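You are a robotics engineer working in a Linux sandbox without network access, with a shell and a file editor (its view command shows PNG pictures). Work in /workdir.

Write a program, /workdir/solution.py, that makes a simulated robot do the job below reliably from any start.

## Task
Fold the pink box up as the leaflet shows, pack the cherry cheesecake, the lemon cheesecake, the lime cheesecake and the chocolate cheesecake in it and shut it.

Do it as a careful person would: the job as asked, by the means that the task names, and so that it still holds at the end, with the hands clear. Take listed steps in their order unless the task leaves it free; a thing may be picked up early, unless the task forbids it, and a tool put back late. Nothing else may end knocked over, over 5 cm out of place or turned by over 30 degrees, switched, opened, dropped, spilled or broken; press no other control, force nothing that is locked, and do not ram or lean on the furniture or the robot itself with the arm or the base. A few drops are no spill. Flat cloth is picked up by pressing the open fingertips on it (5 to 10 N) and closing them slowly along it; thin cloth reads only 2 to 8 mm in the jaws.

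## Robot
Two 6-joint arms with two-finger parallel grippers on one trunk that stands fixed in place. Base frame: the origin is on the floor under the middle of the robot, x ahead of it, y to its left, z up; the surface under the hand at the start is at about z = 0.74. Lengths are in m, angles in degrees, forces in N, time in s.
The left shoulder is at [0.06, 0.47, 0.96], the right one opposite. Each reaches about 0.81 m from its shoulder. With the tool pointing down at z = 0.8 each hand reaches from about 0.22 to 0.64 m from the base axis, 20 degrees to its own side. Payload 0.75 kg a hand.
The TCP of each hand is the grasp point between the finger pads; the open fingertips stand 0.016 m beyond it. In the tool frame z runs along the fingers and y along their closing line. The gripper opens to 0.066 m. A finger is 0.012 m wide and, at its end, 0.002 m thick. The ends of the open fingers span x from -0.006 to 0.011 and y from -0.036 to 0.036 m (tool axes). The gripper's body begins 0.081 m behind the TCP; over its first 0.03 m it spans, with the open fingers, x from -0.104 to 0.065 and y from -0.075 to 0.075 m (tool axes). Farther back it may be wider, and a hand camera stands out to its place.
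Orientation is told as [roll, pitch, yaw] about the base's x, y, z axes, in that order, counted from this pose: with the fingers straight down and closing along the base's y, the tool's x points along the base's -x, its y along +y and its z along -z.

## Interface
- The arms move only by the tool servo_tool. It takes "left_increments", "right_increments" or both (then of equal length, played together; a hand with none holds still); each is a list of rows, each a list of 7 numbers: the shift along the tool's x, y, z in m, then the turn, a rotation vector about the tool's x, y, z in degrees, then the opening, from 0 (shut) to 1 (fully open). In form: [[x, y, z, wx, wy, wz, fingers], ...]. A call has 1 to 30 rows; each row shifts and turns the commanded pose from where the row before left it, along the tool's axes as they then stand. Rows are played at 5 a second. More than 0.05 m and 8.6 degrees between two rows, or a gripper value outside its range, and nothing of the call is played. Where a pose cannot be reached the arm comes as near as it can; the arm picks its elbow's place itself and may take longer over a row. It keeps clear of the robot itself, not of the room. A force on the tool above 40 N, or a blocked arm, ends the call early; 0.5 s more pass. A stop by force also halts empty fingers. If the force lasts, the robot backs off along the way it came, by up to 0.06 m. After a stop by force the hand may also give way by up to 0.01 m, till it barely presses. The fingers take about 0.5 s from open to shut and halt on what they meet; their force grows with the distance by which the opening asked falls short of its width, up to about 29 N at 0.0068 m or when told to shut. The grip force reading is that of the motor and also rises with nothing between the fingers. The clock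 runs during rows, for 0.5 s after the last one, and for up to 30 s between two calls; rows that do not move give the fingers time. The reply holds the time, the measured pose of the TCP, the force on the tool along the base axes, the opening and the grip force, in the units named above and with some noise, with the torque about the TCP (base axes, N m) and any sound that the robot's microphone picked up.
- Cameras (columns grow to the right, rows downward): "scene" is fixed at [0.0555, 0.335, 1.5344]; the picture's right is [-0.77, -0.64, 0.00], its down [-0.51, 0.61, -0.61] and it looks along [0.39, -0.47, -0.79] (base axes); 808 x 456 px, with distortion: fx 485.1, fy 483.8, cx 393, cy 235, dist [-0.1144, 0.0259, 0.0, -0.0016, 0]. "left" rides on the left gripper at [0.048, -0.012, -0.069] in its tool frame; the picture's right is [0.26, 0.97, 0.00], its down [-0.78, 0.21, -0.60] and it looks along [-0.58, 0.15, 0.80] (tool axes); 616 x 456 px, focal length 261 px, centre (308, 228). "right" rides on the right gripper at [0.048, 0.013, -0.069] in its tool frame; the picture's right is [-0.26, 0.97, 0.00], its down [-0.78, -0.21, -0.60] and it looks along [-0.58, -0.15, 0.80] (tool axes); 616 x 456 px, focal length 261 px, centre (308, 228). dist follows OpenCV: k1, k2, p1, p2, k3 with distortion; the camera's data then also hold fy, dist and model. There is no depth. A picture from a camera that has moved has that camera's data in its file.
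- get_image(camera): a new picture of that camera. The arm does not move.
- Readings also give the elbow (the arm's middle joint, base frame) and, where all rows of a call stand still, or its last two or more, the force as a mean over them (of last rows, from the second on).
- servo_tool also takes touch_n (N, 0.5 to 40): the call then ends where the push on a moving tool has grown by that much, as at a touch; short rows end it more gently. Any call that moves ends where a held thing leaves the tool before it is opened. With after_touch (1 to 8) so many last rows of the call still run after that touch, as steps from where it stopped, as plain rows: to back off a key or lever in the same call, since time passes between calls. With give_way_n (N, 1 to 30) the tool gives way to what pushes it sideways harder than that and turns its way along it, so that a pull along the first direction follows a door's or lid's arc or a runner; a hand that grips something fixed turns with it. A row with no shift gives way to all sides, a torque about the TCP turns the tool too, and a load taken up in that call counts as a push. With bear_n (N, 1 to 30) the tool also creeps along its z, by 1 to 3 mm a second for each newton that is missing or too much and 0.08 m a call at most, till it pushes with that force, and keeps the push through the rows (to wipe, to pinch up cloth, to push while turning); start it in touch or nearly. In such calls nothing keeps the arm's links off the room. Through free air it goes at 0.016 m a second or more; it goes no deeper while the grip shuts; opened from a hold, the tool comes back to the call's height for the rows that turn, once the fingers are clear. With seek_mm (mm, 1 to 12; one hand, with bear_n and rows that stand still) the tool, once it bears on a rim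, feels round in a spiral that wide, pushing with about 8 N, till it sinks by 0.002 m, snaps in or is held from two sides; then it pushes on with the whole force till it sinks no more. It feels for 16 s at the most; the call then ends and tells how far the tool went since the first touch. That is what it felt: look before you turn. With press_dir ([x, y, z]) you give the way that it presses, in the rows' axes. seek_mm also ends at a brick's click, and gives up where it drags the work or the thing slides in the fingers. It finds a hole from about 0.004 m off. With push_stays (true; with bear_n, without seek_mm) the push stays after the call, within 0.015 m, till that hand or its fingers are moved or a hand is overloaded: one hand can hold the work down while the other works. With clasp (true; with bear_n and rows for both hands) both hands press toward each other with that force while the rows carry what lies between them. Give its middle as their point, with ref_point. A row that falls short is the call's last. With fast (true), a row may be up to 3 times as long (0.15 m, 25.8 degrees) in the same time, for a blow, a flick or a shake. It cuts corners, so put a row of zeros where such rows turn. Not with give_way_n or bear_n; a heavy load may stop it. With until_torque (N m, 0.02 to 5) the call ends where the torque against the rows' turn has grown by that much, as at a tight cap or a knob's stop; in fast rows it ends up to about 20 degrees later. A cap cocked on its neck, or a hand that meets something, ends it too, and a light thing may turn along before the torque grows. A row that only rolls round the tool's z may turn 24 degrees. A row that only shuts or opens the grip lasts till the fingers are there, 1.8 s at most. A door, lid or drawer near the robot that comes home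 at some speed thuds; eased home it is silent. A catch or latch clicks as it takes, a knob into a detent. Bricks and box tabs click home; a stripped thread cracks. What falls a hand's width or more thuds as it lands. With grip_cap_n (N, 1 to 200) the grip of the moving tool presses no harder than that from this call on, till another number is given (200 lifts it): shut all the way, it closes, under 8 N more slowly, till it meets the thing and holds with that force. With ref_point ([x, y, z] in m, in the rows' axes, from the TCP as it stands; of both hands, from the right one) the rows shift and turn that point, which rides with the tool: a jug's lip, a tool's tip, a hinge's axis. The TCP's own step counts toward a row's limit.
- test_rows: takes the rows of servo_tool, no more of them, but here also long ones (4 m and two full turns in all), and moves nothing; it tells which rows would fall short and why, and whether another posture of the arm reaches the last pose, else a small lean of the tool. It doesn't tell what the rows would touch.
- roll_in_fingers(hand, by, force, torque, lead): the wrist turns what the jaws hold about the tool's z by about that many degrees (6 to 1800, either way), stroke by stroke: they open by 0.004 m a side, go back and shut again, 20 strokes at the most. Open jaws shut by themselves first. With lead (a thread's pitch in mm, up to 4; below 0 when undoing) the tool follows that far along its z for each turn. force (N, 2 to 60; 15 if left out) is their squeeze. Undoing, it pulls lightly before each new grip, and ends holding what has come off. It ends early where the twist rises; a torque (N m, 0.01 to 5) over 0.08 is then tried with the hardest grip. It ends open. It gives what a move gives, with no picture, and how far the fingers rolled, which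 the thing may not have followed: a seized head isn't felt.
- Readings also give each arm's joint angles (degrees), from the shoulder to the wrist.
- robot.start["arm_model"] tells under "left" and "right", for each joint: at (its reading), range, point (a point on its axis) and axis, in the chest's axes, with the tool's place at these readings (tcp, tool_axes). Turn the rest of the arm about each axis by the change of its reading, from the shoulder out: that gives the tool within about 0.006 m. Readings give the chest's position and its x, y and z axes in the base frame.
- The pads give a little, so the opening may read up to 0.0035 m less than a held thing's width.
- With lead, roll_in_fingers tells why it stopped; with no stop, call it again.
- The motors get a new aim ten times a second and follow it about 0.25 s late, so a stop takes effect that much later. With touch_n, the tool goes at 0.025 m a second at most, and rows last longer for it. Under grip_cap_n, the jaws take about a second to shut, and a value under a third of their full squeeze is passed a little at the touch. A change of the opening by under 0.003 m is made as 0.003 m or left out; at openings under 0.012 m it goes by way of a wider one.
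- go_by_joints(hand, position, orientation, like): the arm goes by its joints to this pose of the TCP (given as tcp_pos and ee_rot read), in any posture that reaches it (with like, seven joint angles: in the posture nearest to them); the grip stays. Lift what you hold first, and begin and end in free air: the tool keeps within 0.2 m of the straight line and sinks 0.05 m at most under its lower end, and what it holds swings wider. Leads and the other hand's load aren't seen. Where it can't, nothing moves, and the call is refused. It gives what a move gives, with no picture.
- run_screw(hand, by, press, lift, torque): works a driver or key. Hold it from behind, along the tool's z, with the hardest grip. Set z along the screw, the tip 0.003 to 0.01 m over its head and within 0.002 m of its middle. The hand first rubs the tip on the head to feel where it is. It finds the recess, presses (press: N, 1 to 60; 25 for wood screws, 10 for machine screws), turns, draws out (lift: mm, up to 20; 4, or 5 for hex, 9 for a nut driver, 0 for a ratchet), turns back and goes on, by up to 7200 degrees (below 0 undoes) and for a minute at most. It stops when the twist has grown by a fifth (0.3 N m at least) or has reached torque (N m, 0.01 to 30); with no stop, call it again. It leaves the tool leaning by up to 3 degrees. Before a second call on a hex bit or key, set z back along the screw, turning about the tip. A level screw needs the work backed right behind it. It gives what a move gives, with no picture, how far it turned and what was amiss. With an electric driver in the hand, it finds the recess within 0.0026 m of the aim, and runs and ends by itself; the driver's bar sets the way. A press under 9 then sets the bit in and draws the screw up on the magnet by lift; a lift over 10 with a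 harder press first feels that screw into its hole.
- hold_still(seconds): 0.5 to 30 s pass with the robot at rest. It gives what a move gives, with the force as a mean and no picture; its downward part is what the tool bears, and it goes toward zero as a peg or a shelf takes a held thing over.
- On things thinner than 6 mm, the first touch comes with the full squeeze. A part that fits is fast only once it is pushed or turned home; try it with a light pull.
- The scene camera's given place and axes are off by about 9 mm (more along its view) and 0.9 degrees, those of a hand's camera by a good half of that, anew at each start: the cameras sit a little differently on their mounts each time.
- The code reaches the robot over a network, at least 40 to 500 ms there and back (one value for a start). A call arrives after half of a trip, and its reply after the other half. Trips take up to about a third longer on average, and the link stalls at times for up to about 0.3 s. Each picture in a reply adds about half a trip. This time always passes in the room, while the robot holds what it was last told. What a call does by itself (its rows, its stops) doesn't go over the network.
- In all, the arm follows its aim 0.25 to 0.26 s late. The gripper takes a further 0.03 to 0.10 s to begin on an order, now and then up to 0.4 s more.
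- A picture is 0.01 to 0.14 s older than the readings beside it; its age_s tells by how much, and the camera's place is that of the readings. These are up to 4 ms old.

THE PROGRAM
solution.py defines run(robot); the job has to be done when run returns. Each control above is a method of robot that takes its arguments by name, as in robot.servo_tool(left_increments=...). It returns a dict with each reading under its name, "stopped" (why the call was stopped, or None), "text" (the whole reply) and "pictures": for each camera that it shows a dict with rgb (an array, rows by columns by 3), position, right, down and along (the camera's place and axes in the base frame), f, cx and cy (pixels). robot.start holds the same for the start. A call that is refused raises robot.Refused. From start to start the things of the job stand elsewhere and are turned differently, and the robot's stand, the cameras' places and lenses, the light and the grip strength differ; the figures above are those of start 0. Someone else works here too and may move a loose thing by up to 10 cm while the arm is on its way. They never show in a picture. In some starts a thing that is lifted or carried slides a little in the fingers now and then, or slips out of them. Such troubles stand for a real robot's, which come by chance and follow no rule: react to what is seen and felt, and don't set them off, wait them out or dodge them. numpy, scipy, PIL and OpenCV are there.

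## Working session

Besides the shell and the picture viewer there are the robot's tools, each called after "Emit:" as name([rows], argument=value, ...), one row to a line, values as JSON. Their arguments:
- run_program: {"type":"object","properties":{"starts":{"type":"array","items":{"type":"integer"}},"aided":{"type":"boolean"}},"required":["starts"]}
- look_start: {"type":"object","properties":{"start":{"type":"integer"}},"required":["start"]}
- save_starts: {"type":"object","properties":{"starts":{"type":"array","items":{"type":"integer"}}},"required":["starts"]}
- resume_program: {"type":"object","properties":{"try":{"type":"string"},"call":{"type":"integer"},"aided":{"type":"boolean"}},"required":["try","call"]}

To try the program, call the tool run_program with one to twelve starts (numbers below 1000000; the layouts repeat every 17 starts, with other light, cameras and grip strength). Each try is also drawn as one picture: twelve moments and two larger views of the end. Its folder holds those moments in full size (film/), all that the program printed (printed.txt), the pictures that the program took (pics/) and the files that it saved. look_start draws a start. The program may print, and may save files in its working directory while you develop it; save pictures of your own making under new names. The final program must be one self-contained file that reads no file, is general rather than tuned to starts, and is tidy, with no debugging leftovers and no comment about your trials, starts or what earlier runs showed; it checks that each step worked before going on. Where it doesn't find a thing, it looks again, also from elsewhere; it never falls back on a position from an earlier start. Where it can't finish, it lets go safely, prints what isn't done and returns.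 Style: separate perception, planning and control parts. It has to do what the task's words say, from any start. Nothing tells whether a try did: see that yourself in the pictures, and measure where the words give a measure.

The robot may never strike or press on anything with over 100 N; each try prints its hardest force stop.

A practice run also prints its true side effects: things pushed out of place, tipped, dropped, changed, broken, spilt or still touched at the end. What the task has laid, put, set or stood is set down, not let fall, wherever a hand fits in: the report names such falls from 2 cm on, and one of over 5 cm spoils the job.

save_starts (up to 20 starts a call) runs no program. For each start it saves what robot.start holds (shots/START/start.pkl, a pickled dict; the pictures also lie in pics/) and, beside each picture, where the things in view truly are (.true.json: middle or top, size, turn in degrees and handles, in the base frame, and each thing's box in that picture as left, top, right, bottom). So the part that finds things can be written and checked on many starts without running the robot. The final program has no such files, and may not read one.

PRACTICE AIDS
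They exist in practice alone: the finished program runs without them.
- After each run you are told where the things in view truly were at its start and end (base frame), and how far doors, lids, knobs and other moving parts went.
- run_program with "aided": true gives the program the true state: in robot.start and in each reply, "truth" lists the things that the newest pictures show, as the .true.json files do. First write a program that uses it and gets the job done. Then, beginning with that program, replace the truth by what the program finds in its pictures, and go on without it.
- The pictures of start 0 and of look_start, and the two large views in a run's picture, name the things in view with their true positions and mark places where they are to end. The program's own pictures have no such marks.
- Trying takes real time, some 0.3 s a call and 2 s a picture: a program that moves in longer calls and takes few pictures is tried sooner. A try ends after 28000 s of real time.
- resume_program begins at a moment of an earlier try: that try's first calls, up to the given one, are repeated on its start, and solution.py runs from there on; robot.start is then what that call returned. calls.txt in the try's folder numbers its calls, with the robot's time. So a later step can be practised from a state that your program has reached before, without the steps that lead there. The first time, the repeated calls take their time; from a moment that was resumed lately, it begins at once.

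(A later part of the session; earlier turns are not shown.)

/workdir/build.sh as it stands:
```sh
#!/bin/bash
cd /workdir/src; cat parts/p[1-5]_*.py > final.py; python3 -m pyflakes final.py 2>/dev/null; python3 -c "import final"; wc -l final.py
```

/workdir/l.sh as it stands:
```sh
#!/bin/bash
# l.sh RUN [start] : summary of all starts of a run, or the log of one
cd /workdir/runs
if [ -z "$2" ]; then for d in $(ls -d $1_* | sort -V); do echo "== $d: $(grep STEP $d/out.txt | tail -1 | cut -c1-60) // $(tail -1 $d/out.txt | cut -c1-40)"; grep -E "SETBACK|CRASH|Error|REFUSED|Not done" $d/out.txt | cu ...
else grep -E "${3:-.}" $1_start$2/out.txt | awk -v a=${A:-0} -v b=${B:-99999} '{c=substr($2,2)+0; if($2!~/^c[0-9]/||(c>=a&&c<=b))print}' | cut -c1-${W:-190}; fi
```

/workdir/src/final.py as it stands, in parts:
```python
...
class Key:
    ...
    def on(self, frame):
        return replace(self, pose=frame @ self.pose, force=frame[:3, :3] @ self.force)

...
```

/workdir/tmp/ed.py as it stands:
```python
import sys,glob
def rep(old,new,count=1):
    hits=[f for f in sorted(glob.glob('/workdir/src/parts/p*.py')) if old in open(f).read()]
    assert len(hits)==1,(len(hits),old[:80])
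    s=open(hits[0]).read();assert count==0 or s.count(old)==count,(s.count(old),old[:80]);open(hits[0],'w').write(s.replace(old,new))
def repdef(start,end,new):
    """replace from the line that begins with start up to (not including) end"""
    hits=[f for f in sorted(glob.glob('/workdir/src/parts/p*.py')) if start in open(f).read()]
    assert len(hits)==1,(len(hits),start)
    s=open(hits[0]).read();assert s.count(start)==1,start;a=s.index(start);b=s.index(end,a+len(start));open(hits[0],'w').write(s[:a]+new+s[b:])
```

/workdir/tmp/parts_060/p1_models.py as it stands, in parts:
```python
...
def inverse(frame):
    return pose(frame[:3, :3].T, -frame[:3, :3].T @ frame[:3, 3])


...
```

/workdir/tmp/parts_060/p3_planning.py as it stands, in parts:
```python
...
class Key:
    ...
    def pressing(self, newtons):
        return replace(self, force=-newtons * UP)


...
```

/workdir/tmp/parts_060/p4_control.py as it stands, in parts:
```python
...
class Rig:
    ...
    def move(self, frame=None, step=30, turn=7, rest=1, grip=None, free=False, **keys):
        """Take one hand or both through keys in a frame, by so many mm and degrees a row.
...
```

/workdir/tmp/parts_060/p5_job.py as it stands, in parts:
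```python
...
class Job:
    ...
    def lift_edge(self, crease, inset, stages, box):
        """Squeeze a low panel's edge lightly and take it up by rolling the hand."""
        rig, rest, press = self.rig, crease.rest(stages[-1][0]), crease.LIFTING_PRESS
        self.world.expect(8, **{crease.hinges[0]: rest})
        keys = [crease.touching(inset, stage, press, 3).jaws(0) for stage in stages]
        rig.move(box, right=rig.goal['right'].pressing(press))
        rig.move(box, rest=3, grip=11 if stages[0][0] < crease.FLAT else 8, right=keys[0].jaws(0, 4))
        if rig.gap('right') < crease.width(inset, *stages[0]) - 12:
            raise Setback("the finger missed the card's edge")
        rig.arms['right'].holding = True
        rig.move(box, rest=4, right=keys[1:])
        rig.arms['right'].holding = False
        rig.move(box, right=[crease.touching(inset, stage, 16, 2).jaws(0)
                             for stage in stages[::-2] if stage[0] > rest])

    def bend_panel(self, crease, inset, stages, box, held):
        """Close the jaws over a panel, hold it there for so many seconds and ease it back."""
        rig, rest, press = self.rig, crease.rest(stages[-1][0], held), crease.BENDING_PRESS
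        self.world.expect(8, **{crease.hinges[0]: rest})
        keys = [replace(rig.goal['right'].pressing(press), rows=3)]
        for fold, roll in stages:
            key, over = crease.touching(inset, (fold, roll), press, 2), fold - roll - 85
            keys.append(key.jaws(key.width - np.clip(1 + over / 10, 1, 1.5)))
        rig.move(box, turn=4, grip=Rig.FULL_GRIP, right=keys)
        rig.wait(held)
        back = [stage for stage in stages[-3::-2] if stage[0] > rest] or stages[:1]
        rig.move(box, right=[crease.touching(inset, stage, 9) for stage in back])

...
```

Emit:
run_program(starts=[18,20,23,24,26,28,30,31], aided=true)

```text
start 18: the program ran to its end; ended at 85 s after 45 calls; force stops 0; side effects: none; picture: runs/060_start18/film.png
truly, at the start (base frame, m): pink box middle [0.435, -0.234, 0.741], turned 168.0 degrees; cherry cheesecake middle [0.36, 0.087, 0.762], turned -92.0 degrees; pink box inside top [0.435, -0.236, 0.743], turned 168.0 degrees; lemon cheesecake middle [0.44, 0.085, 0.762], turned -42.0 degrees; lime cheesecake middle [0.52, 0.082, 0.762], turned 8.0 degrees; chocolate cheesecake middle [0.6, 0.079, 0.762], turned 58.0 degrees; cake board middle [0.48, 0.083, 0.745], turned -92.0 degrees; pink box right side middle [0.331, -0.212, 0.741], turned to -0.0 degrees (shut 90.0, open 0.0); pink box right front ear middle [0.353, -0.11, 0.741], turned to -0.0 degrees (shut 90.0, open 0.0); pink box right back ear middle [0.31, -0.313, 0.741], turned to 0.0 degrees (shut 90.0, open 0.0); pink box inner wall middle [0.467, -0.078, 0.741], turned to 0.0 degrees (shut 90.0, open 0.0); pink box front wall middle [0.456, -0.132, 0.741], turned to -0.0 degrees (shut 90.0, open 0.0); pink box wall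 top middle [0.462, -0.105, 0.741], turned to -0.0 degrees (shut 90.0, open 0.0); pink box back wall middle [0.414, -0.336, 0.741], turned to -0.0 degrees (shut 90.0, open 0.0); pink box right lid wing middle [0.299, -0.416, 0.741], turned to 0.0 degrees (shut 90.0, open 0.0); pink box left side middle [0.539, -0.256, 0.741], turned to -0.0 degrees (shut 90.0, open 0.0)
truly, at the end (base frame, m): pink box middle [0.435, -0.234, 0.741], turned 168.0 degrees; cherry cheesecake middle [0.36, 0.087, 0.762], turned -92.0 degrees; pink box inside top [0.435, -0.236, 0.743], turned 168.0 degrees; lemon cheesecake middle [0.44, 0.085, 0.762], turned -42.0 degrees; lime cheesecake middle [0.52, 0.082, 0.762], turned 8.0 degrees; chocolate cheesecake middle [0.6, 0.079, 0.762], turned 58.0 degrees; pink box left side middle [0.539, -0.256, 0.741], turned to 0.0 degrees (shut 90.0, open 0.0); pink box left front ear middle [0.56, -0.153, 0.741], turned to 0.0 degrees (shut 90.0, open 0.0); pink box left back ear middle [0.518, -0.357, 0.741], turned to 0.0 degrees (shut 90.0, open 0.0); pink box front wall middle [0.456, -0.132, 0.741], turned to 0.0 degrees (shut 90.0, open 0.0); pink box back wall middle [0.414, -0.336, 0.741], turned to -0.0 degrees (shut 90.0, open 0.0); pink box wall top middle [0.462, -0.105, 0.741], turned to 0.0 degrees (shut 90.0, open 0.0); pink box inner wall middle [0.468, -0.078, 0.741], turned to 0.0 degrees (shut 90.0, open 0.0); box leaflet middle [0.757, -0.297, 0.873], turned -96.0 degrees; pink box right side middle [0.331, -0.212, 0.741], turned to -0.0 degrees (shut 90.0, open 0.0); pink box left lid wing middle [0.487, -0.455, 0.741], turned to 0.0 degrees (shut 90.0, open 0.0)
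truly, parts that move: pink box right side turns from 90 (shut) to 0 (open) degrees: -0 at the start, -0 to -0 on the way, -0 at the end; pink box right front ear turns from 90 (shut) to 0 (open) degrees: -0 at the start, -0 to -0 on the way, -0 at the end; pink box right back ear turns from 90 (shut) to 0 (open) degrees: 0 at the start, 0 to 0 on the way, 0 at the end; pink box inner wall turns from 90 (shut) to 0 (open) degrees: 0 at the start, 0 to 0 on the way, 0 at the end; pink box front wall turns from 90 (shut) to 0 (open) degrees: -0 at the start, -0 to -0 on the way, 0 at the end; pink box wall top turns from 90 (shut) to 0 (open) degrees: -0 at the start, -0 to -0 on the way, 0 at the end; pink box back wall turns from 90 (shut) to 0 (open) degrees: -0 at the start, -0 to -0 on the way, -0 at the end; pink box right lid wing turns from 90 (shut) to 0 (open) degrees: 0 at the start, 0 to 0 on the way, 0 at the end

start 20: the program ran to its end; ended at 107 s after 56 calls; force stops 0; side effects: none; picture: runs/060_start20/film.png
truly, at the start (base frame, m): pink box middle [0.396, -0.093, 0.741], turned -165.0 degrees; cherry cheesecake middle [0.547, 0.124, 0.762], turned 76.0 degrees; pink box inside top [0.396, -0.094, 0.743], turned -165.0 degrees; lemon cheesecake middle [0.469, 0.143, 0.762], turned 126.0 degrees; lime cheesecake middle [0.391, 0.162, 0.762], turned 176.0 degrees; chocolate cheesecake middle [0.314, 0.181, 0.762], turned -134.0 degrees; pink box right side middle [0.293, -0.12, 0.741], turned to -0.0 degrees (shut 90.0, open 0.0); pink box right front ear middle [0.266, -0.018, 0.741], turned to -0.0 degrees (shut 90.0, open 0.0); pink box right back ear middle [0.32, -0.22, 0.741], turned to 0.0 degrees (shut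 90.0, open 0.0); cake board middle [0.43, 0.152, 0.745], turned 76.0 degrees; pink box front wall middle [0.369, 0.008, 0.741], turned to -0.0 degrees (shut 90.0, open 0.0); pink box wall top middle [0.362, 0.035, 0.741], turned to -0.0 degrees (shut 90.0, open 0.0); pink box back wall middle [0.422, -0.193, 0.741], turned to -0.0 degrees (shut 90.0, open 0.0); pink box inner wall middle [0.354, 0.061, 0.741], turned to 0.0 degrees (shut 90.0, open 0.0); pink box left side middle [0.498, -0.065, 0.741], turned to -0.0 degrees (shut 90.0, open 0.0); pink box right lid wing middle [0.356, -0.316, 0.741], turned to 0.0 degrees (shut 90.0, open 0.0)
truly, at the end (base frame, m): pink box middle [0.397, -0.138, 0.741], turned -165.0 degrees; cherry cheesecake middle [0.547, 0.124, 0.762], turned 76.0 degrees; pink box inside top [0.397, -0.14, 0.743], turned -165.0 degrees; lemon cheesecake middle [0.469, 0.143, 0.762], turned 126.0 degrees; lime cheesecake middle [0.391, 0.162, 0.762], turned 176.0 degrees; chocolate cheesecake middle [0.314, 0.181, 0.762], turned -134.0 degrees; pink box left side middle [0.499, -0.11, 0.742], turned to 0.2 degrees (shut 90.0, open 0.0); pink box left front ear middle [0.472, -0.009, 0.742], turned to 0.0 degrees (shut 90.0, open 0.0); pink box left back ear middle [0.527, -0.21, 0.742], turned to 0.3 degrees (shut 90.0, open 0.0); pink box front wall middle [0.37, -0.038, 0.742], turned to 0.1 degrees (shut 90.0, open 0.0); pink box back wall middle [0.424, -0.238, 0.741], turned to 0.0 degrees (shut 90.0, open 0.0); pink box wall top middle [0.362, -0.011, 0.742], turned to -0.0 degrees (shut 90.0, open 0.0); pink box inner wall middle [0.355, 0.015, 0.742], turned to -0.0 degrees (shut 90.0, open 0.0); cake board middle [0.43, 0.152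, 0.745], turned 76.0 degrees; pink box right side middle [0.295, -0.166, 0.742], turned to 0.2 degrees (shut 90.0, open 0.0); pink box left lid wing middle [0.544, -0.311, 0.742], turned to 0.0 degrees (shut 90.0, open 0.0)
truly, parts that move: pink box right side turns from 90 (shut) to 0 (open) degrees: -0 at the start, -0 to 0.2 on the way, 0.2 at the end; pink box right front ear turns from 90 (shut) to 0 (open) degrees: -0 at the start, -0 to -0 on the way, 0 at the end; pink box right back ear turns from 90 (shut) to 0 (open) degrees: 0 at the start, 0 to 0.2 on the way, 0.2 at the end; pink box front wall turns from 90 (shut) to 0 (open) degrees: -0 at the start, -0 to 0.1 on the way, 0.1 at the end; pink box wall top turns from 90 (shut) to 0 (open) degrees: -0 at the start, -0 to -0 on the way, -0 at the end; pink box back wall turns from 90 (shut) to 0 (open) degrees: -0 at the start, -0 to -0 on the way, 0 at the end; pink box inner wall turns from 90 (shut) to 0 (open) degrees: 0 at the start, 0 to 0 on the way, -0 at the end; pink box left side turns from 90 (shut) to 0 (open) degrees: -0 at the start, -0 to 0.2 on the way, 0.2 at the end

start 23: the program ran to its end; ended at 91 s after 51 calls; force stops 0; side effects: none; picture: runs/060_start23/film.png
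truly, at the start (base frame, m): pink box middle [0.414, -0.237, 0.741], turned 155.0 degrees; cherry cheesecake middle [0.317, 0.056, 0.762], turned -78.0 degrees; pink box inside top [0.413, -0.238, 0.743], turned 155.0 degrees; lemon cheesecake middle [0.395, 0.073, 0.762], turned -28.0 degrees; lime cheesecake middle [0.473, 0.09, 0.762], turned 22.0 degrees; chocolate cheesecake middle [0.551, 0.107, 0.762], turned 72.0 degrees; cake board middle [0.434, 0.082, 0.745], turned -78.0 degrees; pink box back wall middle [0.37, -0.331, 0.741], turned to -0.0 degrees (shut 90.0, open 0.0); pink box right front ear middle [0.362, -0.097, 0.741], turned to -0.0 degrees (shut 90.0, open 0.0); pink box right side middle [0.318, -0.192, 0.741], turned to -0.0 degrees (shut 90.0, open 0.0); pink box right back ear middle [0.275, -0.286, 0.741], turned to 0.0 degrees (shut 90.0, open 0.0); pink box left side middle [0.51, -0.281, 0.741], turned to -0.0 degrees (shut 90.0, open 0.0); pink box left back ear middle [0.467, -0.375, 0.741], turned to 0.0 degrees (shut 90.0, open 0.0); pink box inner wall middle [0.481, -0.092, 0.741], turned to 0.0 degrees (shut 90.0, open 0.0); pink box front wall middle [0.457, -0.142, 0.741], turned to -0.0 degrees (shut 90.0, open 0.0); pink box lid middle [0.329, -0.42, 0.741], turned to 0.0 degrees (shut 90.0, open 0.0)
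truly, at the end (base frame, m): pink box middle [0.414, -0.237, 0.741], turned 155.0 degrees; cherry cheesecake middle [0.317, 0.056, 0.762], turned -78.0 degrees; pink box inside top [0.413, -0.238, 0.743], turned 155.0 degrees; lemon cheesecake middle [0.395, 0.073, 0.762], turned -28.0 degrees; lime cheesecake middle [0.473, 0.09, 0.762], turned 22.0 degrees; chocolate cheesecake middle [0.551, 0.107, 0.762], turned 72.0 degrees; pink box left side middle [0.51, -0.281, 0.741], turned to -0.0 degrees (shut 90.0, open 0.0); pink box left front ear middle [0.554, -0.186, 0.741], turned to -0.0 degrees (shut 90.0, open 0.0); pink box left back ear middle [0.467, -0.375, 0.741], turned to 0.0 degrees (shut 90.0, open 0.0); pink box front wall middle [0.457, -0.142, 0.741], turned to -0.0 degrees (shut 90.0, open 0.0); pink box back wall middle [0.37, -0.331, 0.741], turned to -0.0 degrees (shut 90.0, open 0.0); pink box wall top middle [0.469, -0.117, 0.741], turned to -0.0 degrees (shut 90.0, open 0.0); box leaflet middle [0.714, -0.302, 0.873], turned -94.0 degrees; pink box inner wall middle [0.481, -0.092, 0.741], turned to 0.0 degrees (shut 90.0, open 0.0); pink box left lid wing middle [0.415, -0.463, 0.741], turned to 0.0 degrees (shut 90.0, open 0.0); pink box right side middle [0.318, -0.192, 0.741], turned to -0.0 degrees (shut 90.0, open 0.0)
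truly, parts that move: pink box back wall turns from 90 (shut) to 0 (open) degrees: -0 at the start, -0 to -0 on the way, -0 at the end; pink box right front ear turns from 90 (shut) to 0 (open) degrees: -0 at the start, -0 to -0 on the way, -0 at the end; pink box right side turns from 90 (shut) to 0 (open) degrees: -0 at the start, -0 to -0 on the way, -0 at the end; pink box right back ear turns from 90 (shut) to 0 (open) degrees: 0 at the start, 0 to 0 on the way, 0 at the end; pink box left side turns from 90 (shut) to 0 (open) degrees: -0 at the start, -0 to -0 on the way, -0 at the end; pink box left back ear turns from 90 (shut) to 0 (open) degrees: 0 at the start, 0 to 0 on the way, 0 at the end; pink box inner wall turns from 90 (shut) to 0 (open) degrees: 0 at the start, 0 to 0 on the way, 0 at the end; pink box front wall turns from 90 (shut) to 0 (open) degrees: -0 at the start, -0 to -0 on the way, -0 at the end

start 24: the program ran to its end; ended at 89 s after 56 calls; force stops 0; side effects: none; picture: runs/060_start24/film.png
truly, at the start (base frame, m): pink box middle [0.418, -0.184, 0.741], turned 168.0 degrees; cherry cheesecake middle [0.28, 0.096, 0.762], turned -80.0 degrees; pink box inside top [0.418, -0.186, 0.743], turned 168.0 degrees; lemon cheesecake middle [0.359, 0.109, 0.762], turned -30.0 degrees; lime cheesecake middle [0.438, 0.123, 0.762], turned 20.0 degrees; chocolate cheesecake middle [0.517, 0.136, 0.762], turned 70.0 degrees; cake board middle [0.398, 0.116, 0.745], turned -80.0 degrees; pink box right front ear middle [0.337, -0.059, 0.741], turned to -0.0 degrees (shut 90.0, open 0.0); pink box right side middle [0.315, -0.162, 0.741], turned to -0.0 degrees (shut 90.0, open 0.0); pink box inner wall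 middle [0.452, -0.029, 0.741], turned to 0.0 degrees (shut 90.0, open 0.0); pink box wall top middle [0.446, -0.056, 0.741], turned to -0.0 degrees (shut 90.0, open 0.0); pink box right back ear middle [0.293, -0.263, 0.741], turned to 0.0 degrees (shut 90.0, open 0.0); pink box front wall middle [0.44, -0.083, 0.741], turned to -0.0 degrees (shut 90.0, open 0.0); pink box back wall middle [0.396, -0.286, 0.741], turned to -0.0 degrees (shut 90.0, open 0.0); pink box right lid wing middle [0.281, -0.365, 0.741], turned to 0.0 degrees (shut 90.0, open 0.0); pink box left side middle [0.522, -0.207, 0.741], turned to -0.0 degrees (shut 90.0, open 0.0)
truly, at the end (base frame, m): pink box middle [0.418, -0.184, 0.741], turned 168.0 degrees; cherry cheesecake middle [0.28, 0.096, 0.762], turned -80.0 degrees; pink box inside top [0.417, -0.186, 0.743], turned 168.0 degrees; lemon cheesecake middle [0.359, 0.109, 0.762], turned -30.0 degrees; lime cheesecake middle [0.438, 0.123, 0.762], turned 20.0 degrees; chocolate cheesecake middle [0.517, 0.136, 0.762], turned 70.0 degrees; pink box left side middle [0.521, -0.207, 0.742], turned to 0.0 degrees (shut 90.0, open 0.0); pink box left front ear middle [0.543, -0.104, 0.742], turned to 0.0 degrees (shut 90.0, open 0.0); pink box left back ear middle [0.499, -0.308, 0.742], turned to 0.0 degrees (shut 90.0, open 0.0); pink box front wall middle [0.44, -0.083, 0.742], turned to 0.0 degrees (shut 90.0, open 0.0); pink box back wall middle [0.396, -0.286, 0.742], turned to 0.0 degrees (shut 90.0, open 0.0); pink box wall top middle [0.445, -0.056, 0.742], turned to -0.0 degrees (shut 90.0, open 0.0); box leaflet middle [0.702, -0.244, 0.873], turned -111.0 degrees; pink box inner wall middle [0.451, -0.029, 0.742], turned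 to -0.0 degrees (shut 90.0, open 0.0); cake board middle [0.398, 0.116, 0.745], turned -80.0 degrees; pink box right side middle [0.314, -0.162, 0.741], turned to 0.0 degrees (shut 90.0, open 0.0)
truly, parts that move: pink box right front ear turns from 90 (shut) to 0 (open) degrees: -0 at the start, -0 to -0 on the way, -0 at the end; pink box right side turns from 90 (shut) to 0 (open) degrees: -0 at the start, -0 to -0 on the way, 0 at the end; pink box inner wall turns from 90 (shut) to 0 (open) degrees: 0 at the start, 0 to 0 on the way, -0 at the end; pink box wall top turns from 90 (shut) to 0 (open) degrees: -0 at the start, -0 to -0 on the way, -0 at the end; pink box right back ear turns from 90 (shut) to 0 (open) degrees: 0 at the start, 0 to 0 on the way, 0 at the end; pink box front wall turns from 90 (shut) to 0 (open) degrees: -0 at the start, -0 to -0 on the way, 0 at the end; pink box back wall turns from 90 (shut) to 0 (open) degrees: -0 at the start, -0 to -0 on the way, 0 at the end; pink box right lid wing turns from 90 (shut) to 0 (open) degrees: 0 at the start, 0 to 0 on the way, -0 at the end

start 26: the program ran to its end; ended at 89 s after 52 calls; force stops 0; side effects: none; picture: runs/060_start26/film.png
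truly, at the start (base frame, m): pink box middle [0.382, -0.115, 0.741], turned 165.0 degrees; cherry cheesecake middle [0.353, 0.173, 0.762], turned -108.0 degrees; pink box inside top [0.381, -0.117, 0.743], turned 165.0 degrees; lemon cheesecake middle [0.429, 0.148, 0.762], turned -58.0 degrees; lime cheesecake middle [0.505, 0.123, 0.762], turned -8.0 degrees; chocolate cheesecake middle [0.581, 0.098, 0.762], turned 42.0 degrees; cake board middle [0.467, 0.136, 0.745], turned -108.0 degrees; pink box right side middle [0.279, -0.088, 0.741], turned to -0.0 degrees (shut 90.0, open 0.0); pink box inner wall middle [0.422, 0.039, 0.741], turned to 0.0 degrees (shut 90.0, open 0.0); pink box back wall middle [0.356, -0.216, 0.741], turned to -0.0 degrees (shut 90.0, open 0.0); pink box right back ear middle [0.253, -0.188, 0.741], turned to 0.0 degrees (shut 90.0, open 0.0); pink box front wall middle [0.408, -0.015, 0.741], turned to -0.0 degrees (shut 90.0, open 0.0); pink box right front ear middle [0.306, 0.013, 0.741], turned to -0.0 degrees (shut 90.0, open 0.0); pink box wall top middle [0.415, 0.012, 0.741], turned to -0.0 degrees (shut 90.0, open 0.0); pink box left side middle [0.485, -0.142, 0.741], turned to -0.0 degrees (shut 90.0, open 0.0); pink box left back ear middle [0.458, -0.242, 0.741], turned to 0.0 degrees (shut 90.0, open 0.0)
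truly, at the end (base frame, m): pink box middle [0.382, -0.115, 0.741], turned 165.0 degrees; cherry cheesecake middle [0.353, 0.173, 0.762], turned -108.0 degrees; pink box inside top [0.381, -0.117, 0.743], turned 165.0 degrees; lemon cheesecake middle [0.429, 0.148, 0.762], turned -58.0 degrees; lime cheesecake middle [0.505, 0.123, 0.762], turned -8.0 degrees; chocolate cheesecake middle [0.581, 0.098, 0.762], turned 42.0 degrees; pink box left side middle [0.485, -0.142, 0.742], turned to 0.0 degrees (shut 90.0, open 0.0); pink box left back ear middle [0.458, -0.242, 0.742], turned to 0.0 degrees (shut 90.0, open 0.0); pink box left front ear middle [0.511, -0.04, 0.742], turned to 0.0 degrees (shut 90.0, open 0.0); pink box front wall middle [0.408, -0.015, 0.742], turned to 0.0 degrees (shut 90.0, open 0.0); pink box back wall middle [0.356, -0.216, 0.742], turned to 0.0 degrees (shut 90.0, open 0.0); pink box wall top middle [0.415, 0.012, 0.742], turned to 0.0 degrees (shut 90.0, open 0.0); pink box inner wall middle [0.422, 0.039, 0.742], turned to -0.0 degrees (shut 90.0, open 0.0); pink box right side middle [0.279, -0.088, 0.741], turned to 0.0 degrees (shut 90.0, open 0.0); pink box left lid wing middle [0.423, -0.338, 0.742], turned to 0.0 degrees (shut 90.0, open 0.0); cake board middle [0.467, 0.136, 0.745], turned -108.0 degrees
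truly, parts that move: pink box right side turns from 90 (shut) to 0 (open) degrees: -0 at the start, -0 to -0 on the way, 0 at the end; pink box inner wall turns from 90 (shut) to 0 (open) degrees: 0 at the start, 0 to 0 on the way, -0 at the end; pink box back wall turns from 90 (shut) to 0 (open) degrees: -0 at the start, -0 to -0 on the way, 0 at the end; pink box right back ear turns from 90 (shut) to 0 (open) degrees: 0 at the start, 0 to 0 on the way, 0 at the end; pink box front wall turns from 90 (shut) to 0 (open) degrees: -0 at the start, -0 to -0 on the way, 0 at the end; pink box right front ear turns from 90 (shut) to 0 (open) degrees: -0 at the start, -0 to -0 on the way, -0 at the end; pink box wall top turns from 90 (shut) to 0 (open) degrees: -0 at the start, -0 to -0 on the way, 0 at the end; pink box left side turns from 90 (shut) to 0 (open) degrees: -0 at the start, -0 to -0 on the way, 0 at the end

start 28: the program ran to its end; ended at 99 s after 53 calls; force stops 0; side effects: none; picture: runs/060_start28/film.png
truly, at the start (base frame, m): pink box middle [0.373, -0.142, 0.741], turned -179.0 degrees; cherry cheesecake middle [0.301, 0.181, 0.762], turned -97.0 degrees; pink box inside top [0.373, -0.144, 0.743], turned -179.0 degrees; lemon cheesecake middle [0.381, 0.171, 0.762], turned -47.0 degrees; lime cheesecake middle [0.46, 0.162, 0.762], turned 3.0 degrees; chocolate cheesecake middle [0.539, 0.152, 0.762], turned 53.0 degrees; cake board middle [0.42, 0.166, 0.745], turned -97.0 degrees; pink box front wall middle [0.37, -0.038, 0.741], turned to -0.0 degrees (shut 90.0, open 0.0); pink box right side middle [0.267, -0.145, 0.741], turned to -0.0 degrees (shut 90.0, open 0.0); pink box wall top middle [0.37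, -0.011, 0.741], turned to -0.0 degrees (shut 90.0, open 0.0); pink box right front ear middle [0.264, -0.04, 0.741], turned to -0.0 degrees (shut 90.0, open 0.0); pink box inner wall middle [0.369, 0.017, 0.741], turned to 0.0 degrees (shut 90.0, open 0.0); pink box left side middle [0.479, -0.139, 0.741], turned to -0.0 degrees (shut 90.0, open 0.0); pink box left front ear middle [0.476, -0.034, 0.741], turned to -0.0 degrees (shut 90.0, open 0.0); pink box back wall middle [0.376, -0.246, 0.741], turned to -0.0 degrees (shut 90.0, open 0.0); pink box right back ear middle [0.27, -0.248, 0.741], turned to 0.0 degrees (shut 90.0, open 0.0)
truly, at the end (base frame, m): pink box middle [0.375, -0.141, 0.741], turned -179.0 degrees; cherry cheesecake middle [0.301, 0.181, 0.762], turned -97.0 degrees; pink box inside top [0.375, -0.143, 0.743], turned -179.0 degrees; lemon cheesecake middle [0.381, 0.171, 0.762], turned -47.0 degrees; lime cheesecake middle [0.46, 0.162, 0.762], turned 3.0 degrees; chocolate cheesecake middle [0.539, 0.152, 0.762], turned 53.0 degrees; pink box left side middle [0.481, -0.139, 0.742], turned to 0.0 degrees (shut 90.0, open 0.0); pink box left front ear middle [0.478, -0.034, 0.742], turned to 0.0 degrees (shut 90.0, open 0.0); pink box left back ear middle [0.483, -0.242, 0.742], turned to 0.0 degrees (shut 90.0, open 0.0); pink box front wall middle [0.372, -0.037, 0.742], turned to 0.0 degrees (shut 90.0, open 0.0); pink box back wall middle [0.377, -0.245, 0.741], turned to 0.0 degrees (shut 90.0, open 0.0); pink box wall top middle [0.372, -0.01, 0.742], turned to -0.0 degrees (shut 90.0, open 0.0); pink box inner wall middle [0.371, 0.018, 0.742], turned to -0.0 degrees (shut 90.0, open 0.0); cake board middle [0.42, 0.166, 0.745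], turned -97.0 degrees; pink box right side middle [0.269, -0.144, 0.741], turned to -0.0 degrees (shut 90.0, open 0.0); pink box left lid wing middle [0.475, -0.344, 0.742], turned to 0.0 degrees (shut 90.0, open 0.0)
truly, parts that move: pink box front wall turns from 90 (shut) to 0 (open) degrees: -0 at the start, -0 to -0 on the way, 0 at the end; pink box right side turns from 90 (shut) to 0 (open) degrees: -0 at the start, -0 to -0 on the way, -0 at the end; pink box wall top turns from 90 (shut) to 0 (open) degrees: -0 at the start, -0 to -0 on the way, -0 at the end; pink box right front ear turns from 90 (shut) to 0 (open) degrees: -0 at the start, -0 to -0 on the way, -0 at the end; pink box inner wall turns from 90 (shut) to 0 (open) degrees: 0 at the start, 0 to 0 on the way, -0 at the end; pink box left side turns from 90 (shut) to 0 (open) degrees: -0 at the start, -0 to -0 on the way, 0 at the end; pink box left front ear turns from 90 (shut) to 0 (open) degrees: -0 at the start, -0 to -0 on the way, 0 at the end; pink box back wall turns from 90 (shut) to 0 (open) degrees: -0 at the start, -0 to -0 on the way, 0 at the end

start 30: the program ran to its end; ended at 92 s after 54 calls; force stops 0; side effects: none; picture: runs/060_start30/film.png
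truly, at the start (base frame, m): pink box middle [0.401, -0.135, 0.741], turned 169.0 degrees; cherry cheesecake middle [0.565, 0.162, 0.762], turned 85.0 degrees; pink box inside top [0.401, -0.136, 0.743], turned 169.0 degrees; lemon cheesecake middle [0.485, 0.169, 0.762], turned 135.0 degrees; lime cheesecake middle [0.405, 0.177, 0.762], turned -175.0 degrees; chocolate cheesecake middle [0.326, 0.185, 0.762], turned -125.0 degrees; cake board middle [0.445, 0.173, 0.745], turned 85.0 degrees; pink box right side middle [0.297, -0.114, 0.741], turned to -0.0 degrees (shut 90.0, open 0.0); pink box right front ear middle [0.317, -0.011, 0.741], turned to -0.0 degrees (shut 90.0, open 0.0); pink box inner wall middle [0.432, 0.021, 0.741], turned to 0.0 degrees (shut 90.0, open 0.0); pink box wall top middle [0.427, -0.006, 0.741], turned to -0.0 degrees (shut 90.0, open 0.0); pink box front wall middle [0.421, -0.033, 0.741], turned to -0.0 degrees (shut 90.0, open 0.0); pink box right back ear middle [0.277, -0.215, 0.741], turned to 0.0 degrees (shut 90.0, open 0.0); pink box back wall middle [0.381, -0.237, 0.741], turned to -0.0 degrees (shut 90.0, open 0.0); pink box left side middle [0.505, -0.155, 0.741], turned to -0.0 degrees (shut 90.0, open 0.0); pink box left front ear middle [0.525, -0.052, 0.741], turned to -0.0 degrees (shut 90.0, open 0.0)
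truly, at the end (base frame, m): pink box middle [0.401, -0.135, 0.741], turned 169.0 degrees; cherry cheesecake middle [0.565, 0.162, 0.762], turned 85.0 degrees; pink box inside top [0.4, -0.137, 0.743], turned 169.0 degrees; lemon cheesecake middle [0.485, 0.169, 0.762], turned 135.0 degrees; lime cheesecake middle [0.405, 0.177, 0.762], turned -175.0 degrees; chocolate cheesecake middle [0.326, 0.185, 0.762], turned -125.0 degrees; pink box left side middle [0.505, -0.155, 0.742], turned to 0.0 degrees (shut 90.0, open 0.0); pink box left front ear middle [0.525, -0.052, 0.742], turned to 0.0 degrees (shut 90.0, open 0.0); pink box left back ear middle [0.485, -0.257, 0.742], turned to 0.0 degrees (shut 90.0, open 0.0); pink box front wall middle [0.421, -0.033, 0.742], turned to 0.0 degrees (shut 90.0, open 0.0); pink box back wall middle [0.38, -0.237, 0.741], turned to -0.0 degrees (shut 90.0, open 0.0); pink box wall top middle [0.426, -0.006, 0.742], turned to -0.0 degrees (shut 90.0, open 0.0); box leaflet middle [0.677, -0.237, 0.873], turned -96.0 degrees; pink box inner wall middle [0.431, 0.021, 0.742], turned to -0.0 degrees (shut 90.0, open 0.0); pink box left lid wing middle [0.455, -0.355, 0.741], turned to 0.0 degrees (shut 90.0, open 0.0); pink box right side middle [0.296, -0.114, 0.742], turned to 0.0 degrees (shut 90.0, open 0.0)
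truly, parts that move: pink box right side turns from 90 (shut) to 0 (open) degrees: -0 at the start, -0 to -0 on the way, 0 at the end; pink box right front ear turns from 90 (shut) to 0 (open) degrees: -0 at the start, -0 to -0 on the way, -0 at the end; pink box inner wall turns from 90 (shut) to 0 (open) degrees: 0 at the start, 0 to 0 on the way, -0 at the end; pink box wall top turns from 90 (shut) to 0 (open) degrees: -0 at the start, -0 to -0 on the way, -0 at the end; pink box front wall turns from 90 (shut) to 0 (open) degrees: -0 at the start, -0 to -0 on the way, 0 at the end; pink box right back ear turns from 90 (shut) to 0 (open) degrees: 0 at the start, 0 to 0 on the way, 0 at the end; pink box back wall turns from 90 (shut) to 0 (open) degrees: -0 at the start, -0 to -0 on the way, -0 at the end; pink box left side turns from 90 (shut) to 0 (open) degrees: -0 at the start, -0 to -0 on the way, 0 at the end

start 31: the program ran to its end; ended at 99 s after 51 calls; force stops 0; side effects: none; picture: runs/060_start31/film.png
truly, at the start (base frame, m): pink box middle [0.36, -0.215, 0.741], turned 167.0 degrees; cherry cheesecake middle [0.533, -0.002, 0.762], turned 63.0 degrees; pink box inside top [0.359, -0.216, 0.743], turned 167.0 degrees; lemon cheesecake middle [0.461, 0.034, 0.762], turned 113.0 degrees; lime cheesecake middle [0.39, 0.069, 0.762], turned 163.0 degrees; chocolate cheesecake middle [0.318, 0.105, 0.762], turned -147.0 degrees; cake board middle [0.425, 0.052, 0.745], turned 63.0 degrees; pink box inner wall middle [0.397, -0.06, 0.741], turned to 0.0 degrees (shut 90.0, open 0.0); pink box wall top middle [0.39, -0.087, 0.741], turned to -0.0 degrees (shut 90.0, open 0.0); pink box back wall middle [0.336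, -0.316, 0.741], turned to -0.0 degrees (shut 90.0, open 0.0); pink box left side middle [0.463, -0.24, 0.741], turned to -0.0 degrees (shut 90.0, open 0.0); pink box left back ear middle [0.439, -0.34, 0.741], turned to 0.0 degrees (shut 90.0, open 0.0); pink box front wall middle [0.384, -0.114, 0.741], turned to -0.0 degrees (shut 90.0, open 0.0); pink box right side middle [0.256, -0.19, 0.741], turned to -0.0 degrees (shut 90.0, open 0.0); pink box right front ear middle [0.281, -0.088, 0.741], turned to -0.0 degrees (shut 90.0, open 0.0); pink box right back ear middle [0.233, -0.29, 0.741], turned to 0.0 degrees (shut 90.0, open 0.0)
truly, at the end (base frame, m): pink box middle [0.359, -0.215, 0.741], turned 167.0 degrees; cherry cheesecake middle [0.533, -0.002, 0.762], turned 63.0 degrees; pink box inside top [0.359, -0.216, 0.743], turned 167.0 degrees; lemon cheesecake middle [0.461, 0.034, 0.762], turned 113.0 degrees; lime cheesecake middle [0.39, 0.069, 0.762], turned 163.0 degrees; chocolate cheesecake middle [0.318, 0.105, 0.762], turned -147.0 degrees; pink box left side middle [0.463, -0.239, 0.742], turned to 0.0 degrees (shut 90.0, open 0.0); pink box left front ear middle [0.487, -0.137, 0.742], turned to 0.0 degrees (shut 90.0, open 0.0); pink box left back ear middle [0.439, -0.34, 0.742], turned to 0.0 degrees (shut 90.0, open 0.0); pink box front wall middle [0.384, -0.114, 0.741], turned to 0.0 degrees (shut 90.0, open 0.0); pink box back wall middle [0.335, -0.316, 0.741], turned to -0.0 degrees (shut 90.0, open 0.0); pink box wall top middle [0.39, -0.087, 0.742], turned to -0.0 degrees (shut 90.0, open 0.0); pink box inner wall middle [0.396, -0.06, 0.742], turned to -0.0 degrees (shut 90.0, open 0.0); pink box right side middle [0.256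, -0.19, 0.742], turned to 0.0 degrees (shut 90.0, open 0.0); pink box left lid wing middle [0.405, -0.437, 0.741], turned to 0.0 degrees (shut 90.0, open 0.0); box leaflet middle [0.686, -0.302, 0.873], turned -98.0 degrees
truly, parts that move: pink box inner wall turns from 90 (shut) to 0 (open) degrees: 0 at the start, 0 to 0 on the way, -0 at the end; pink box wall top turns from 90 (shut) to 0 (open) degrees: -0 at the start, -0 to -0 on the way, -0 at the end; pink box back wall turns from 90 (shut) to 0 (open) degrees: -0 at the start, -0 to -0 on the way, -0 at the end; pink box left side turns from 90 (shut) to 0 (open) degrees: -0 at the start, -0 to -0 on the way, 0 at the end; pink box left back ear turns from 90 (shut) to 0 (open) degrees: 0 at the start, 0 to 0 on the way, 0 at the end; pink box front wall turns from 90 (shut) to 0 (open) degrees: -0 at the start, -0 to -0 on the way, 0 at the end; pink box right side turns from 90 (shut) to 0 (open) degrees: -0 at the start, -0 to -0 on the way, 0 at the end; pink box right front ear turns from 90 (shut) to 0 (open) degrees: -0 at the start, -0 to -0 on the way, -0 at the end
```

```bash
cd /workdir; W=230 ./l.sh 060
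```

```text
== 060_start18:   18 c10 STEP raise the two sides 08:54:24 cpu 6 //   85 c45 END 08:55:40 cpu 10
  29 c16 SETBACK raise the two sides : the right hand cannot reach [ 0.23 -0.05  1.15] @ raise_sides:2228 crease_up:2217 pinch:2161 lift_edge:2175 move:1818 path:1782 joints:1394
  47 c25 SETBACK raise the two sides : the right hand cannot reach [ 0.23 -0.05  1.15] @ raise_sides:2228 crease_up:2217 pinch:2161 lift_edge:2175 move:1818 path:1782 joints:1394
  65 c34 SETBACK raise the two sides : the right hand cannot reach [ 0.23 -0.05  1.15] @ raise_sides:2228 crease_up:2217 pinch:2161 lift_edge:2175 move:1818 path:1782 joints:1394
  85 c45 SETBACK raise the two sides : the right hand cannot reach [ 0.23 -0.05  1.15] @ raise_sides:2228 crease_up:2217 pinch:2161 lift_edge:2175 move:1818 path:1782 joints:1394
== 060_start20:   18 c10 STEP raise the two sides 08:53:57 cpu 7 //  107 c56 END 08:55:45 cpu 13
  53 c25 SETBACK raise the two sides : the right hand cannot reach [ 0.08 -0.14  1.27] @ raise_sides:2228 crease_up:2217 pinch:2161 lift_edge:2175 move:1818 path:1782 joints:1394
  70 c35 SETBACK raise the two sides : the right hand cannot reach [ 0.1  -0.14  1.24] @ raise_sides:2228 crease_up:2217 pinch:2161 lift_edge:2175 move:1818 path:1782 joints:1394
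  89 c46 SETBACK raise the two sides : the right hand cannot reach [ 0.1  -0.14  1.24] @ raise_sides:2228 crease_up:2217 pinch:2161 lift_edge:2175 move:1818 path:1782 joints:1394
 107 c56 SETBACK raise the two sides : the right hand cannot reach [ 0.1  -0.14  1.24] @ raise_sides:2228 crease_up:2217 pinch:2161 lift_edge:2175 move:1818 path:1782 joints:1394
== 060_start23:   21 c12 STEP raise the two sides 08:54:00 cpu 7 //   91 c51 END 08:55:20 cpu 11
  33 c19 SETBACK raise the two sides : the right hand cannot reach [ 0.3  -0.04  1.11] @ raise_sides:2228 crease_up:2217 pinch:2161 lift_edge:2175 move:1818 path:1782 joints:1394
  53 c30 SETBACK raise the two sides : the right hand cannot reach [ 0.3  -0.04  1.11] @ raise_sides:2228 crease_up:2217 pinch:2161 lift_edge:2175 move:1818 path:1782 joints:1394
  70 c39 SETBACK raise the two sides : the right hand cannot reach [ 0.3  -0.04  1.11] @ raise_sides:2228 crease_up:2217 pinch:2161 lift_edge:2175 move:1818 path:1782 joints:1394
  91 c51 SETBACK raise the two sides : the right hand cannot reach [ 0.3  -0.04  1.11] @ raise_sides:2228 crease_up:2217 pinch:2161 lift_edge:2175 move:1818 path:1782 joints:1394
== 060_start24:   22 c14 STEP raise the two sides 08:54:04 cpu 8 //   89 c56 END 08:55:27 cpu 12
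  34 c22 SETBACK raise the two sides : the right hand cannot reach [ 0.22 -0.03  1.14] @ raise_sides:2228 crease_up:2217 pinch:2161 lift_edge:2175 move:1818 path:1782 joints:1394
  51 c32 SETBACK raise the two sides : the right hand cannot reach [ 0.23 -0.03  1.14] @ raise_sides:2228 crease_up:2217 pinch:2161 lift_edge:2175 move:1818 path:1782 joints:1394
  70 c44 SETBACK raise the two sides : the right hand cannot reach [ 0.23 -0.03  1.14] @ raise_sides:2228 crease_up:2217 pinch:2161 lift_edge:2175 move:1818 path:1782 joints:1394
  89 c56 SETBACK raise the two sides : the right hand cannot reach [ 0.23 -0.03  1.14] @ raise_sides:2228 crease_up:2217 pinch:2161 lift_edge:2175 move:1818 path:1782 joints:1394
== 060_start26:   18 c10 STEP raise the two sides 08:54:22 cpu 7 //   89 c52 END 08:55:42 cpu 11
  31 c18 SETBACK raise the two sides : the right hand cannot reach [ 0.23 -0.    1.11] @ raise_sides:2228 crease_up:2217 pinch:2161 lift_edge:2175 move:1818 path:1782 joints:1394
  50 c29 SETBACK raise the two sides : the right hand cannot reach [ 0.24 -0.    1.11] @ raise_sides:2228 crease_up:2217 pinch:2161 lift_edge:2175 move:1818 path:1782 joints:1394
  70 c41 SETBACK raise the two sides : the right hand cannot reach [ 0.24 -0.    1.1 ] @ raise_sides:2228 crease_up:2217 pinch:2161 lift_edge:2175 move:1818 path:1782 joints:1394
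  89 c52 SETBACK raise the two sides : the right hand cannot reach [ 0.23 -0.    1.11] @ raise_sides:2228 crease_up:2217 pinch:2161 lift_edge:2175 move:1818 path:1782 joints:1394
== 060_start28:   19 c10 STEP raise the two sides 08:54:23 cpu 6 //   98 c53 END 08:55:53 cpu 11
  33 c18 SETBACK raise the two sides : the right hand cannot reach [ 0.11 -0.06  1.22] @ raise_sides:2228 crease_up:2217 pinch:2161 lift_edge:2175 move:1818 path:1782 joints:1394
  55 c30 SETBACK raise the two sides : the right hand cannot reach [ 0.12 -0.06  1.22] @ raise_sides:2228 crease_up:2217 pinch:2161 lift_edge:2175 move:1818 path:1782 joints:1394
  76 c41 SETBACK raise the two sides : the right hand cannot reach [ 0.12 -0.06  1.22] @ raise_sides:2228 crease_up:2217 pinch:2161 lift_edge:2175 move:1818 path:1782 joints:1394
  98 c53 SETBACK raise the two sides : the right hand cannot reach [ 0.12 -0.06  1.22] @ raise_sides:2228 crease_up:2217 pinch:2161 lift_edge:2175 move:1818 path:1782 joints:1394
== 060_start30:   18 c10 STEP raise the two sides 08:53:57 cpu 7 //   92 c54 END 08:55:24 cpu 11
  31 c18 SETBACK raise the two sides : the right hand cannot reach [ 0.21 -0.01  1.14] @ raise_sides:2228 crease_up:2217 pinch:2161 lift_edge:2175 move:1818 path:1782 joints:1394
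  51 c30 SETBACK raise the two sides : the right hand cannot reach [ 0.21 -0.01  1.14] @ raise_sides:2228 crease_up:2217 pinch:2161 lift_edge:2175 move:1818 path:1782 joints:1394
  72 c42 SETBACK raise the two sides : the right hand cannot reach [ 0.23 -0.02  1.12] @ raise_sides:2228 crease_up:2217 pinch:2161 lift_edge:2175 move:1818 path:1782 joints:1394
  92 c54 SETBACK raise the two sides : the right hand cannot reach [ 0.23 -0.02  1.12] @ raise_sides:2228 crease_up:2217 pinch:2161 lift_edge:2175 move:1818 path:1782 joints:1394
== 060_start31:   20 c10 STEP raise the two sides 08:54:18 cpu 7 //   99 c51 END 08:55:47 cpu 11
  34 c18 SETBACK raise the two sides : the right hand cannot reach [ 0.2  -0.04  1.15] @ raise_sides:2228 crease_up:2217 pinch:2161 lift_edge:2175 move:1818 path:1782 joints:1394
  53 c27 SETBACK raise the two sides : the right hand cannot reach [ 0.19 -0.04  1.16] @ raise_sides:2228 crease_up:2217 pinch:2161 lift_edge:2175 move:1818 path:1782 joints:1394
  76 c39 SETBACK raise the two sides : the right hand cannot reach [ 0.19 -0.04  1.16] @ raise_sides:2228 crease_up:2217 pinch:2161 lift_edge:2175 move:1818 path:1782 joints:1394
  99 c51 SETBACK raise the two sides : the right hand cannot reach [ 0.2  -0.04  1.15] @ raise_sides:2228 crease_up:2217 pinch:2161 lift_edge:2175 move:1818 path:1782 joints:1394
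```

```bash
cd /workdir; cat > tmp/e65.py <<'EOF'
from ed import *
rep("rig.move(box, right=rig.goal['right'].pressing(press))","rig.move(right=rig.goal['right'].pressing(press))")
rep("keys = [replace(rig.goal['right'].pressing(press), rows=3)]","keys = [replace(rig.goal['right'].on(inverse(box)).pressing(press), rows=3)]")
EOF
cd tmp; python3 e65.py; cd ..; ./build.sh; grep -n "goal\[" src/parts/p5_job.py; diff <(sed -n '/def lift_edge/,/def crease_up/p' tmp/parts_051/p5_job.py) <(sed -n '/def lift_edge/,/def crease_up/p' src/parts/p5_job.py)
```

```text
2563 final.py
161:                goal = self.rig.goal[hand]
169:            goal = self.rig.goal[hand]
301:        rig.move(right=rig.goal['right'].pressing(press))
315:        keys = [replace(rig.goal['right'].on(inverse(box)).pressing(press), rows=3)]
327:        roll = np.degrees(np.arcsin(rig.goal['right'].pose[:3, 2] @ box[:3, :3] @ crease.outward))
3,4c3,6
<         rig, rest = self.rig, crease.rest(stages[-1][0])
<         keys = [crease.touching(inset, stage, crease.PRESS, 3).jaws(0) for stage in stages]
---
>         rig, rest, press = self.rig, crease.rest(stages[-1][0]), crease.LIFTING_PRESS
>         self.world.expect(8, **{crease.hinges[0]: rest})
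>         keys = [crease.touching(inset, stage, press, 3).jaws(0) for stage in stages]
>         rig.move(right=rig.goal['right'].pressing(press))
14,16c16,20
<     def bend_panel(self, crease, inset, stages, box):
<         """Close the jaws over a panel and ease it back."""
<         rig, rest, keys = self.rig, crease.rest(stages[-1][0]), []
---
>     def bend_panel(self, crease, inset, stages, box, held):
>         """Close the jaws over a panel, hold it there for so many seconds and ease it back."""
>         rig, rest, press = self.rig, crease.rest(stages[-1][0], held), crease.BENDING_PRESS
>         self.world.expect(8, **{crease.hinges[0]: rest})
>         keys = [replace(rig.goal['right'].on(inverse(box)).pressing(press), rows=3)]
18c22
<             key, over = crease.touching(inset, (fold, roll), crease.PRESS, 2), fold - roll - 85
---
>             key, over = crease.touching(inset, (fold, roll), press, 2), fold - roll - 85
20c24,25
<         rig.move(box, turn=4, rest=6, grip=Rig.FULL_GRIP, right=keys)
---
>         rig.move(box, turn=4, grip=Rig.FULL_GRIP, right=keys)
>         rig.wait(held)
22c27
<         rig.move(box, right=[crease.touching(inset, stage, 14) for stage in back])
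---
>         rig.move(box, right=[crease.touching(inset, stage, 9) for stage in back])
36c41
<     def crease_up(self, name, stages, view, aim, enough, least):
---
>     def crease_up(self, name, stages, view, target, enough, least):
```

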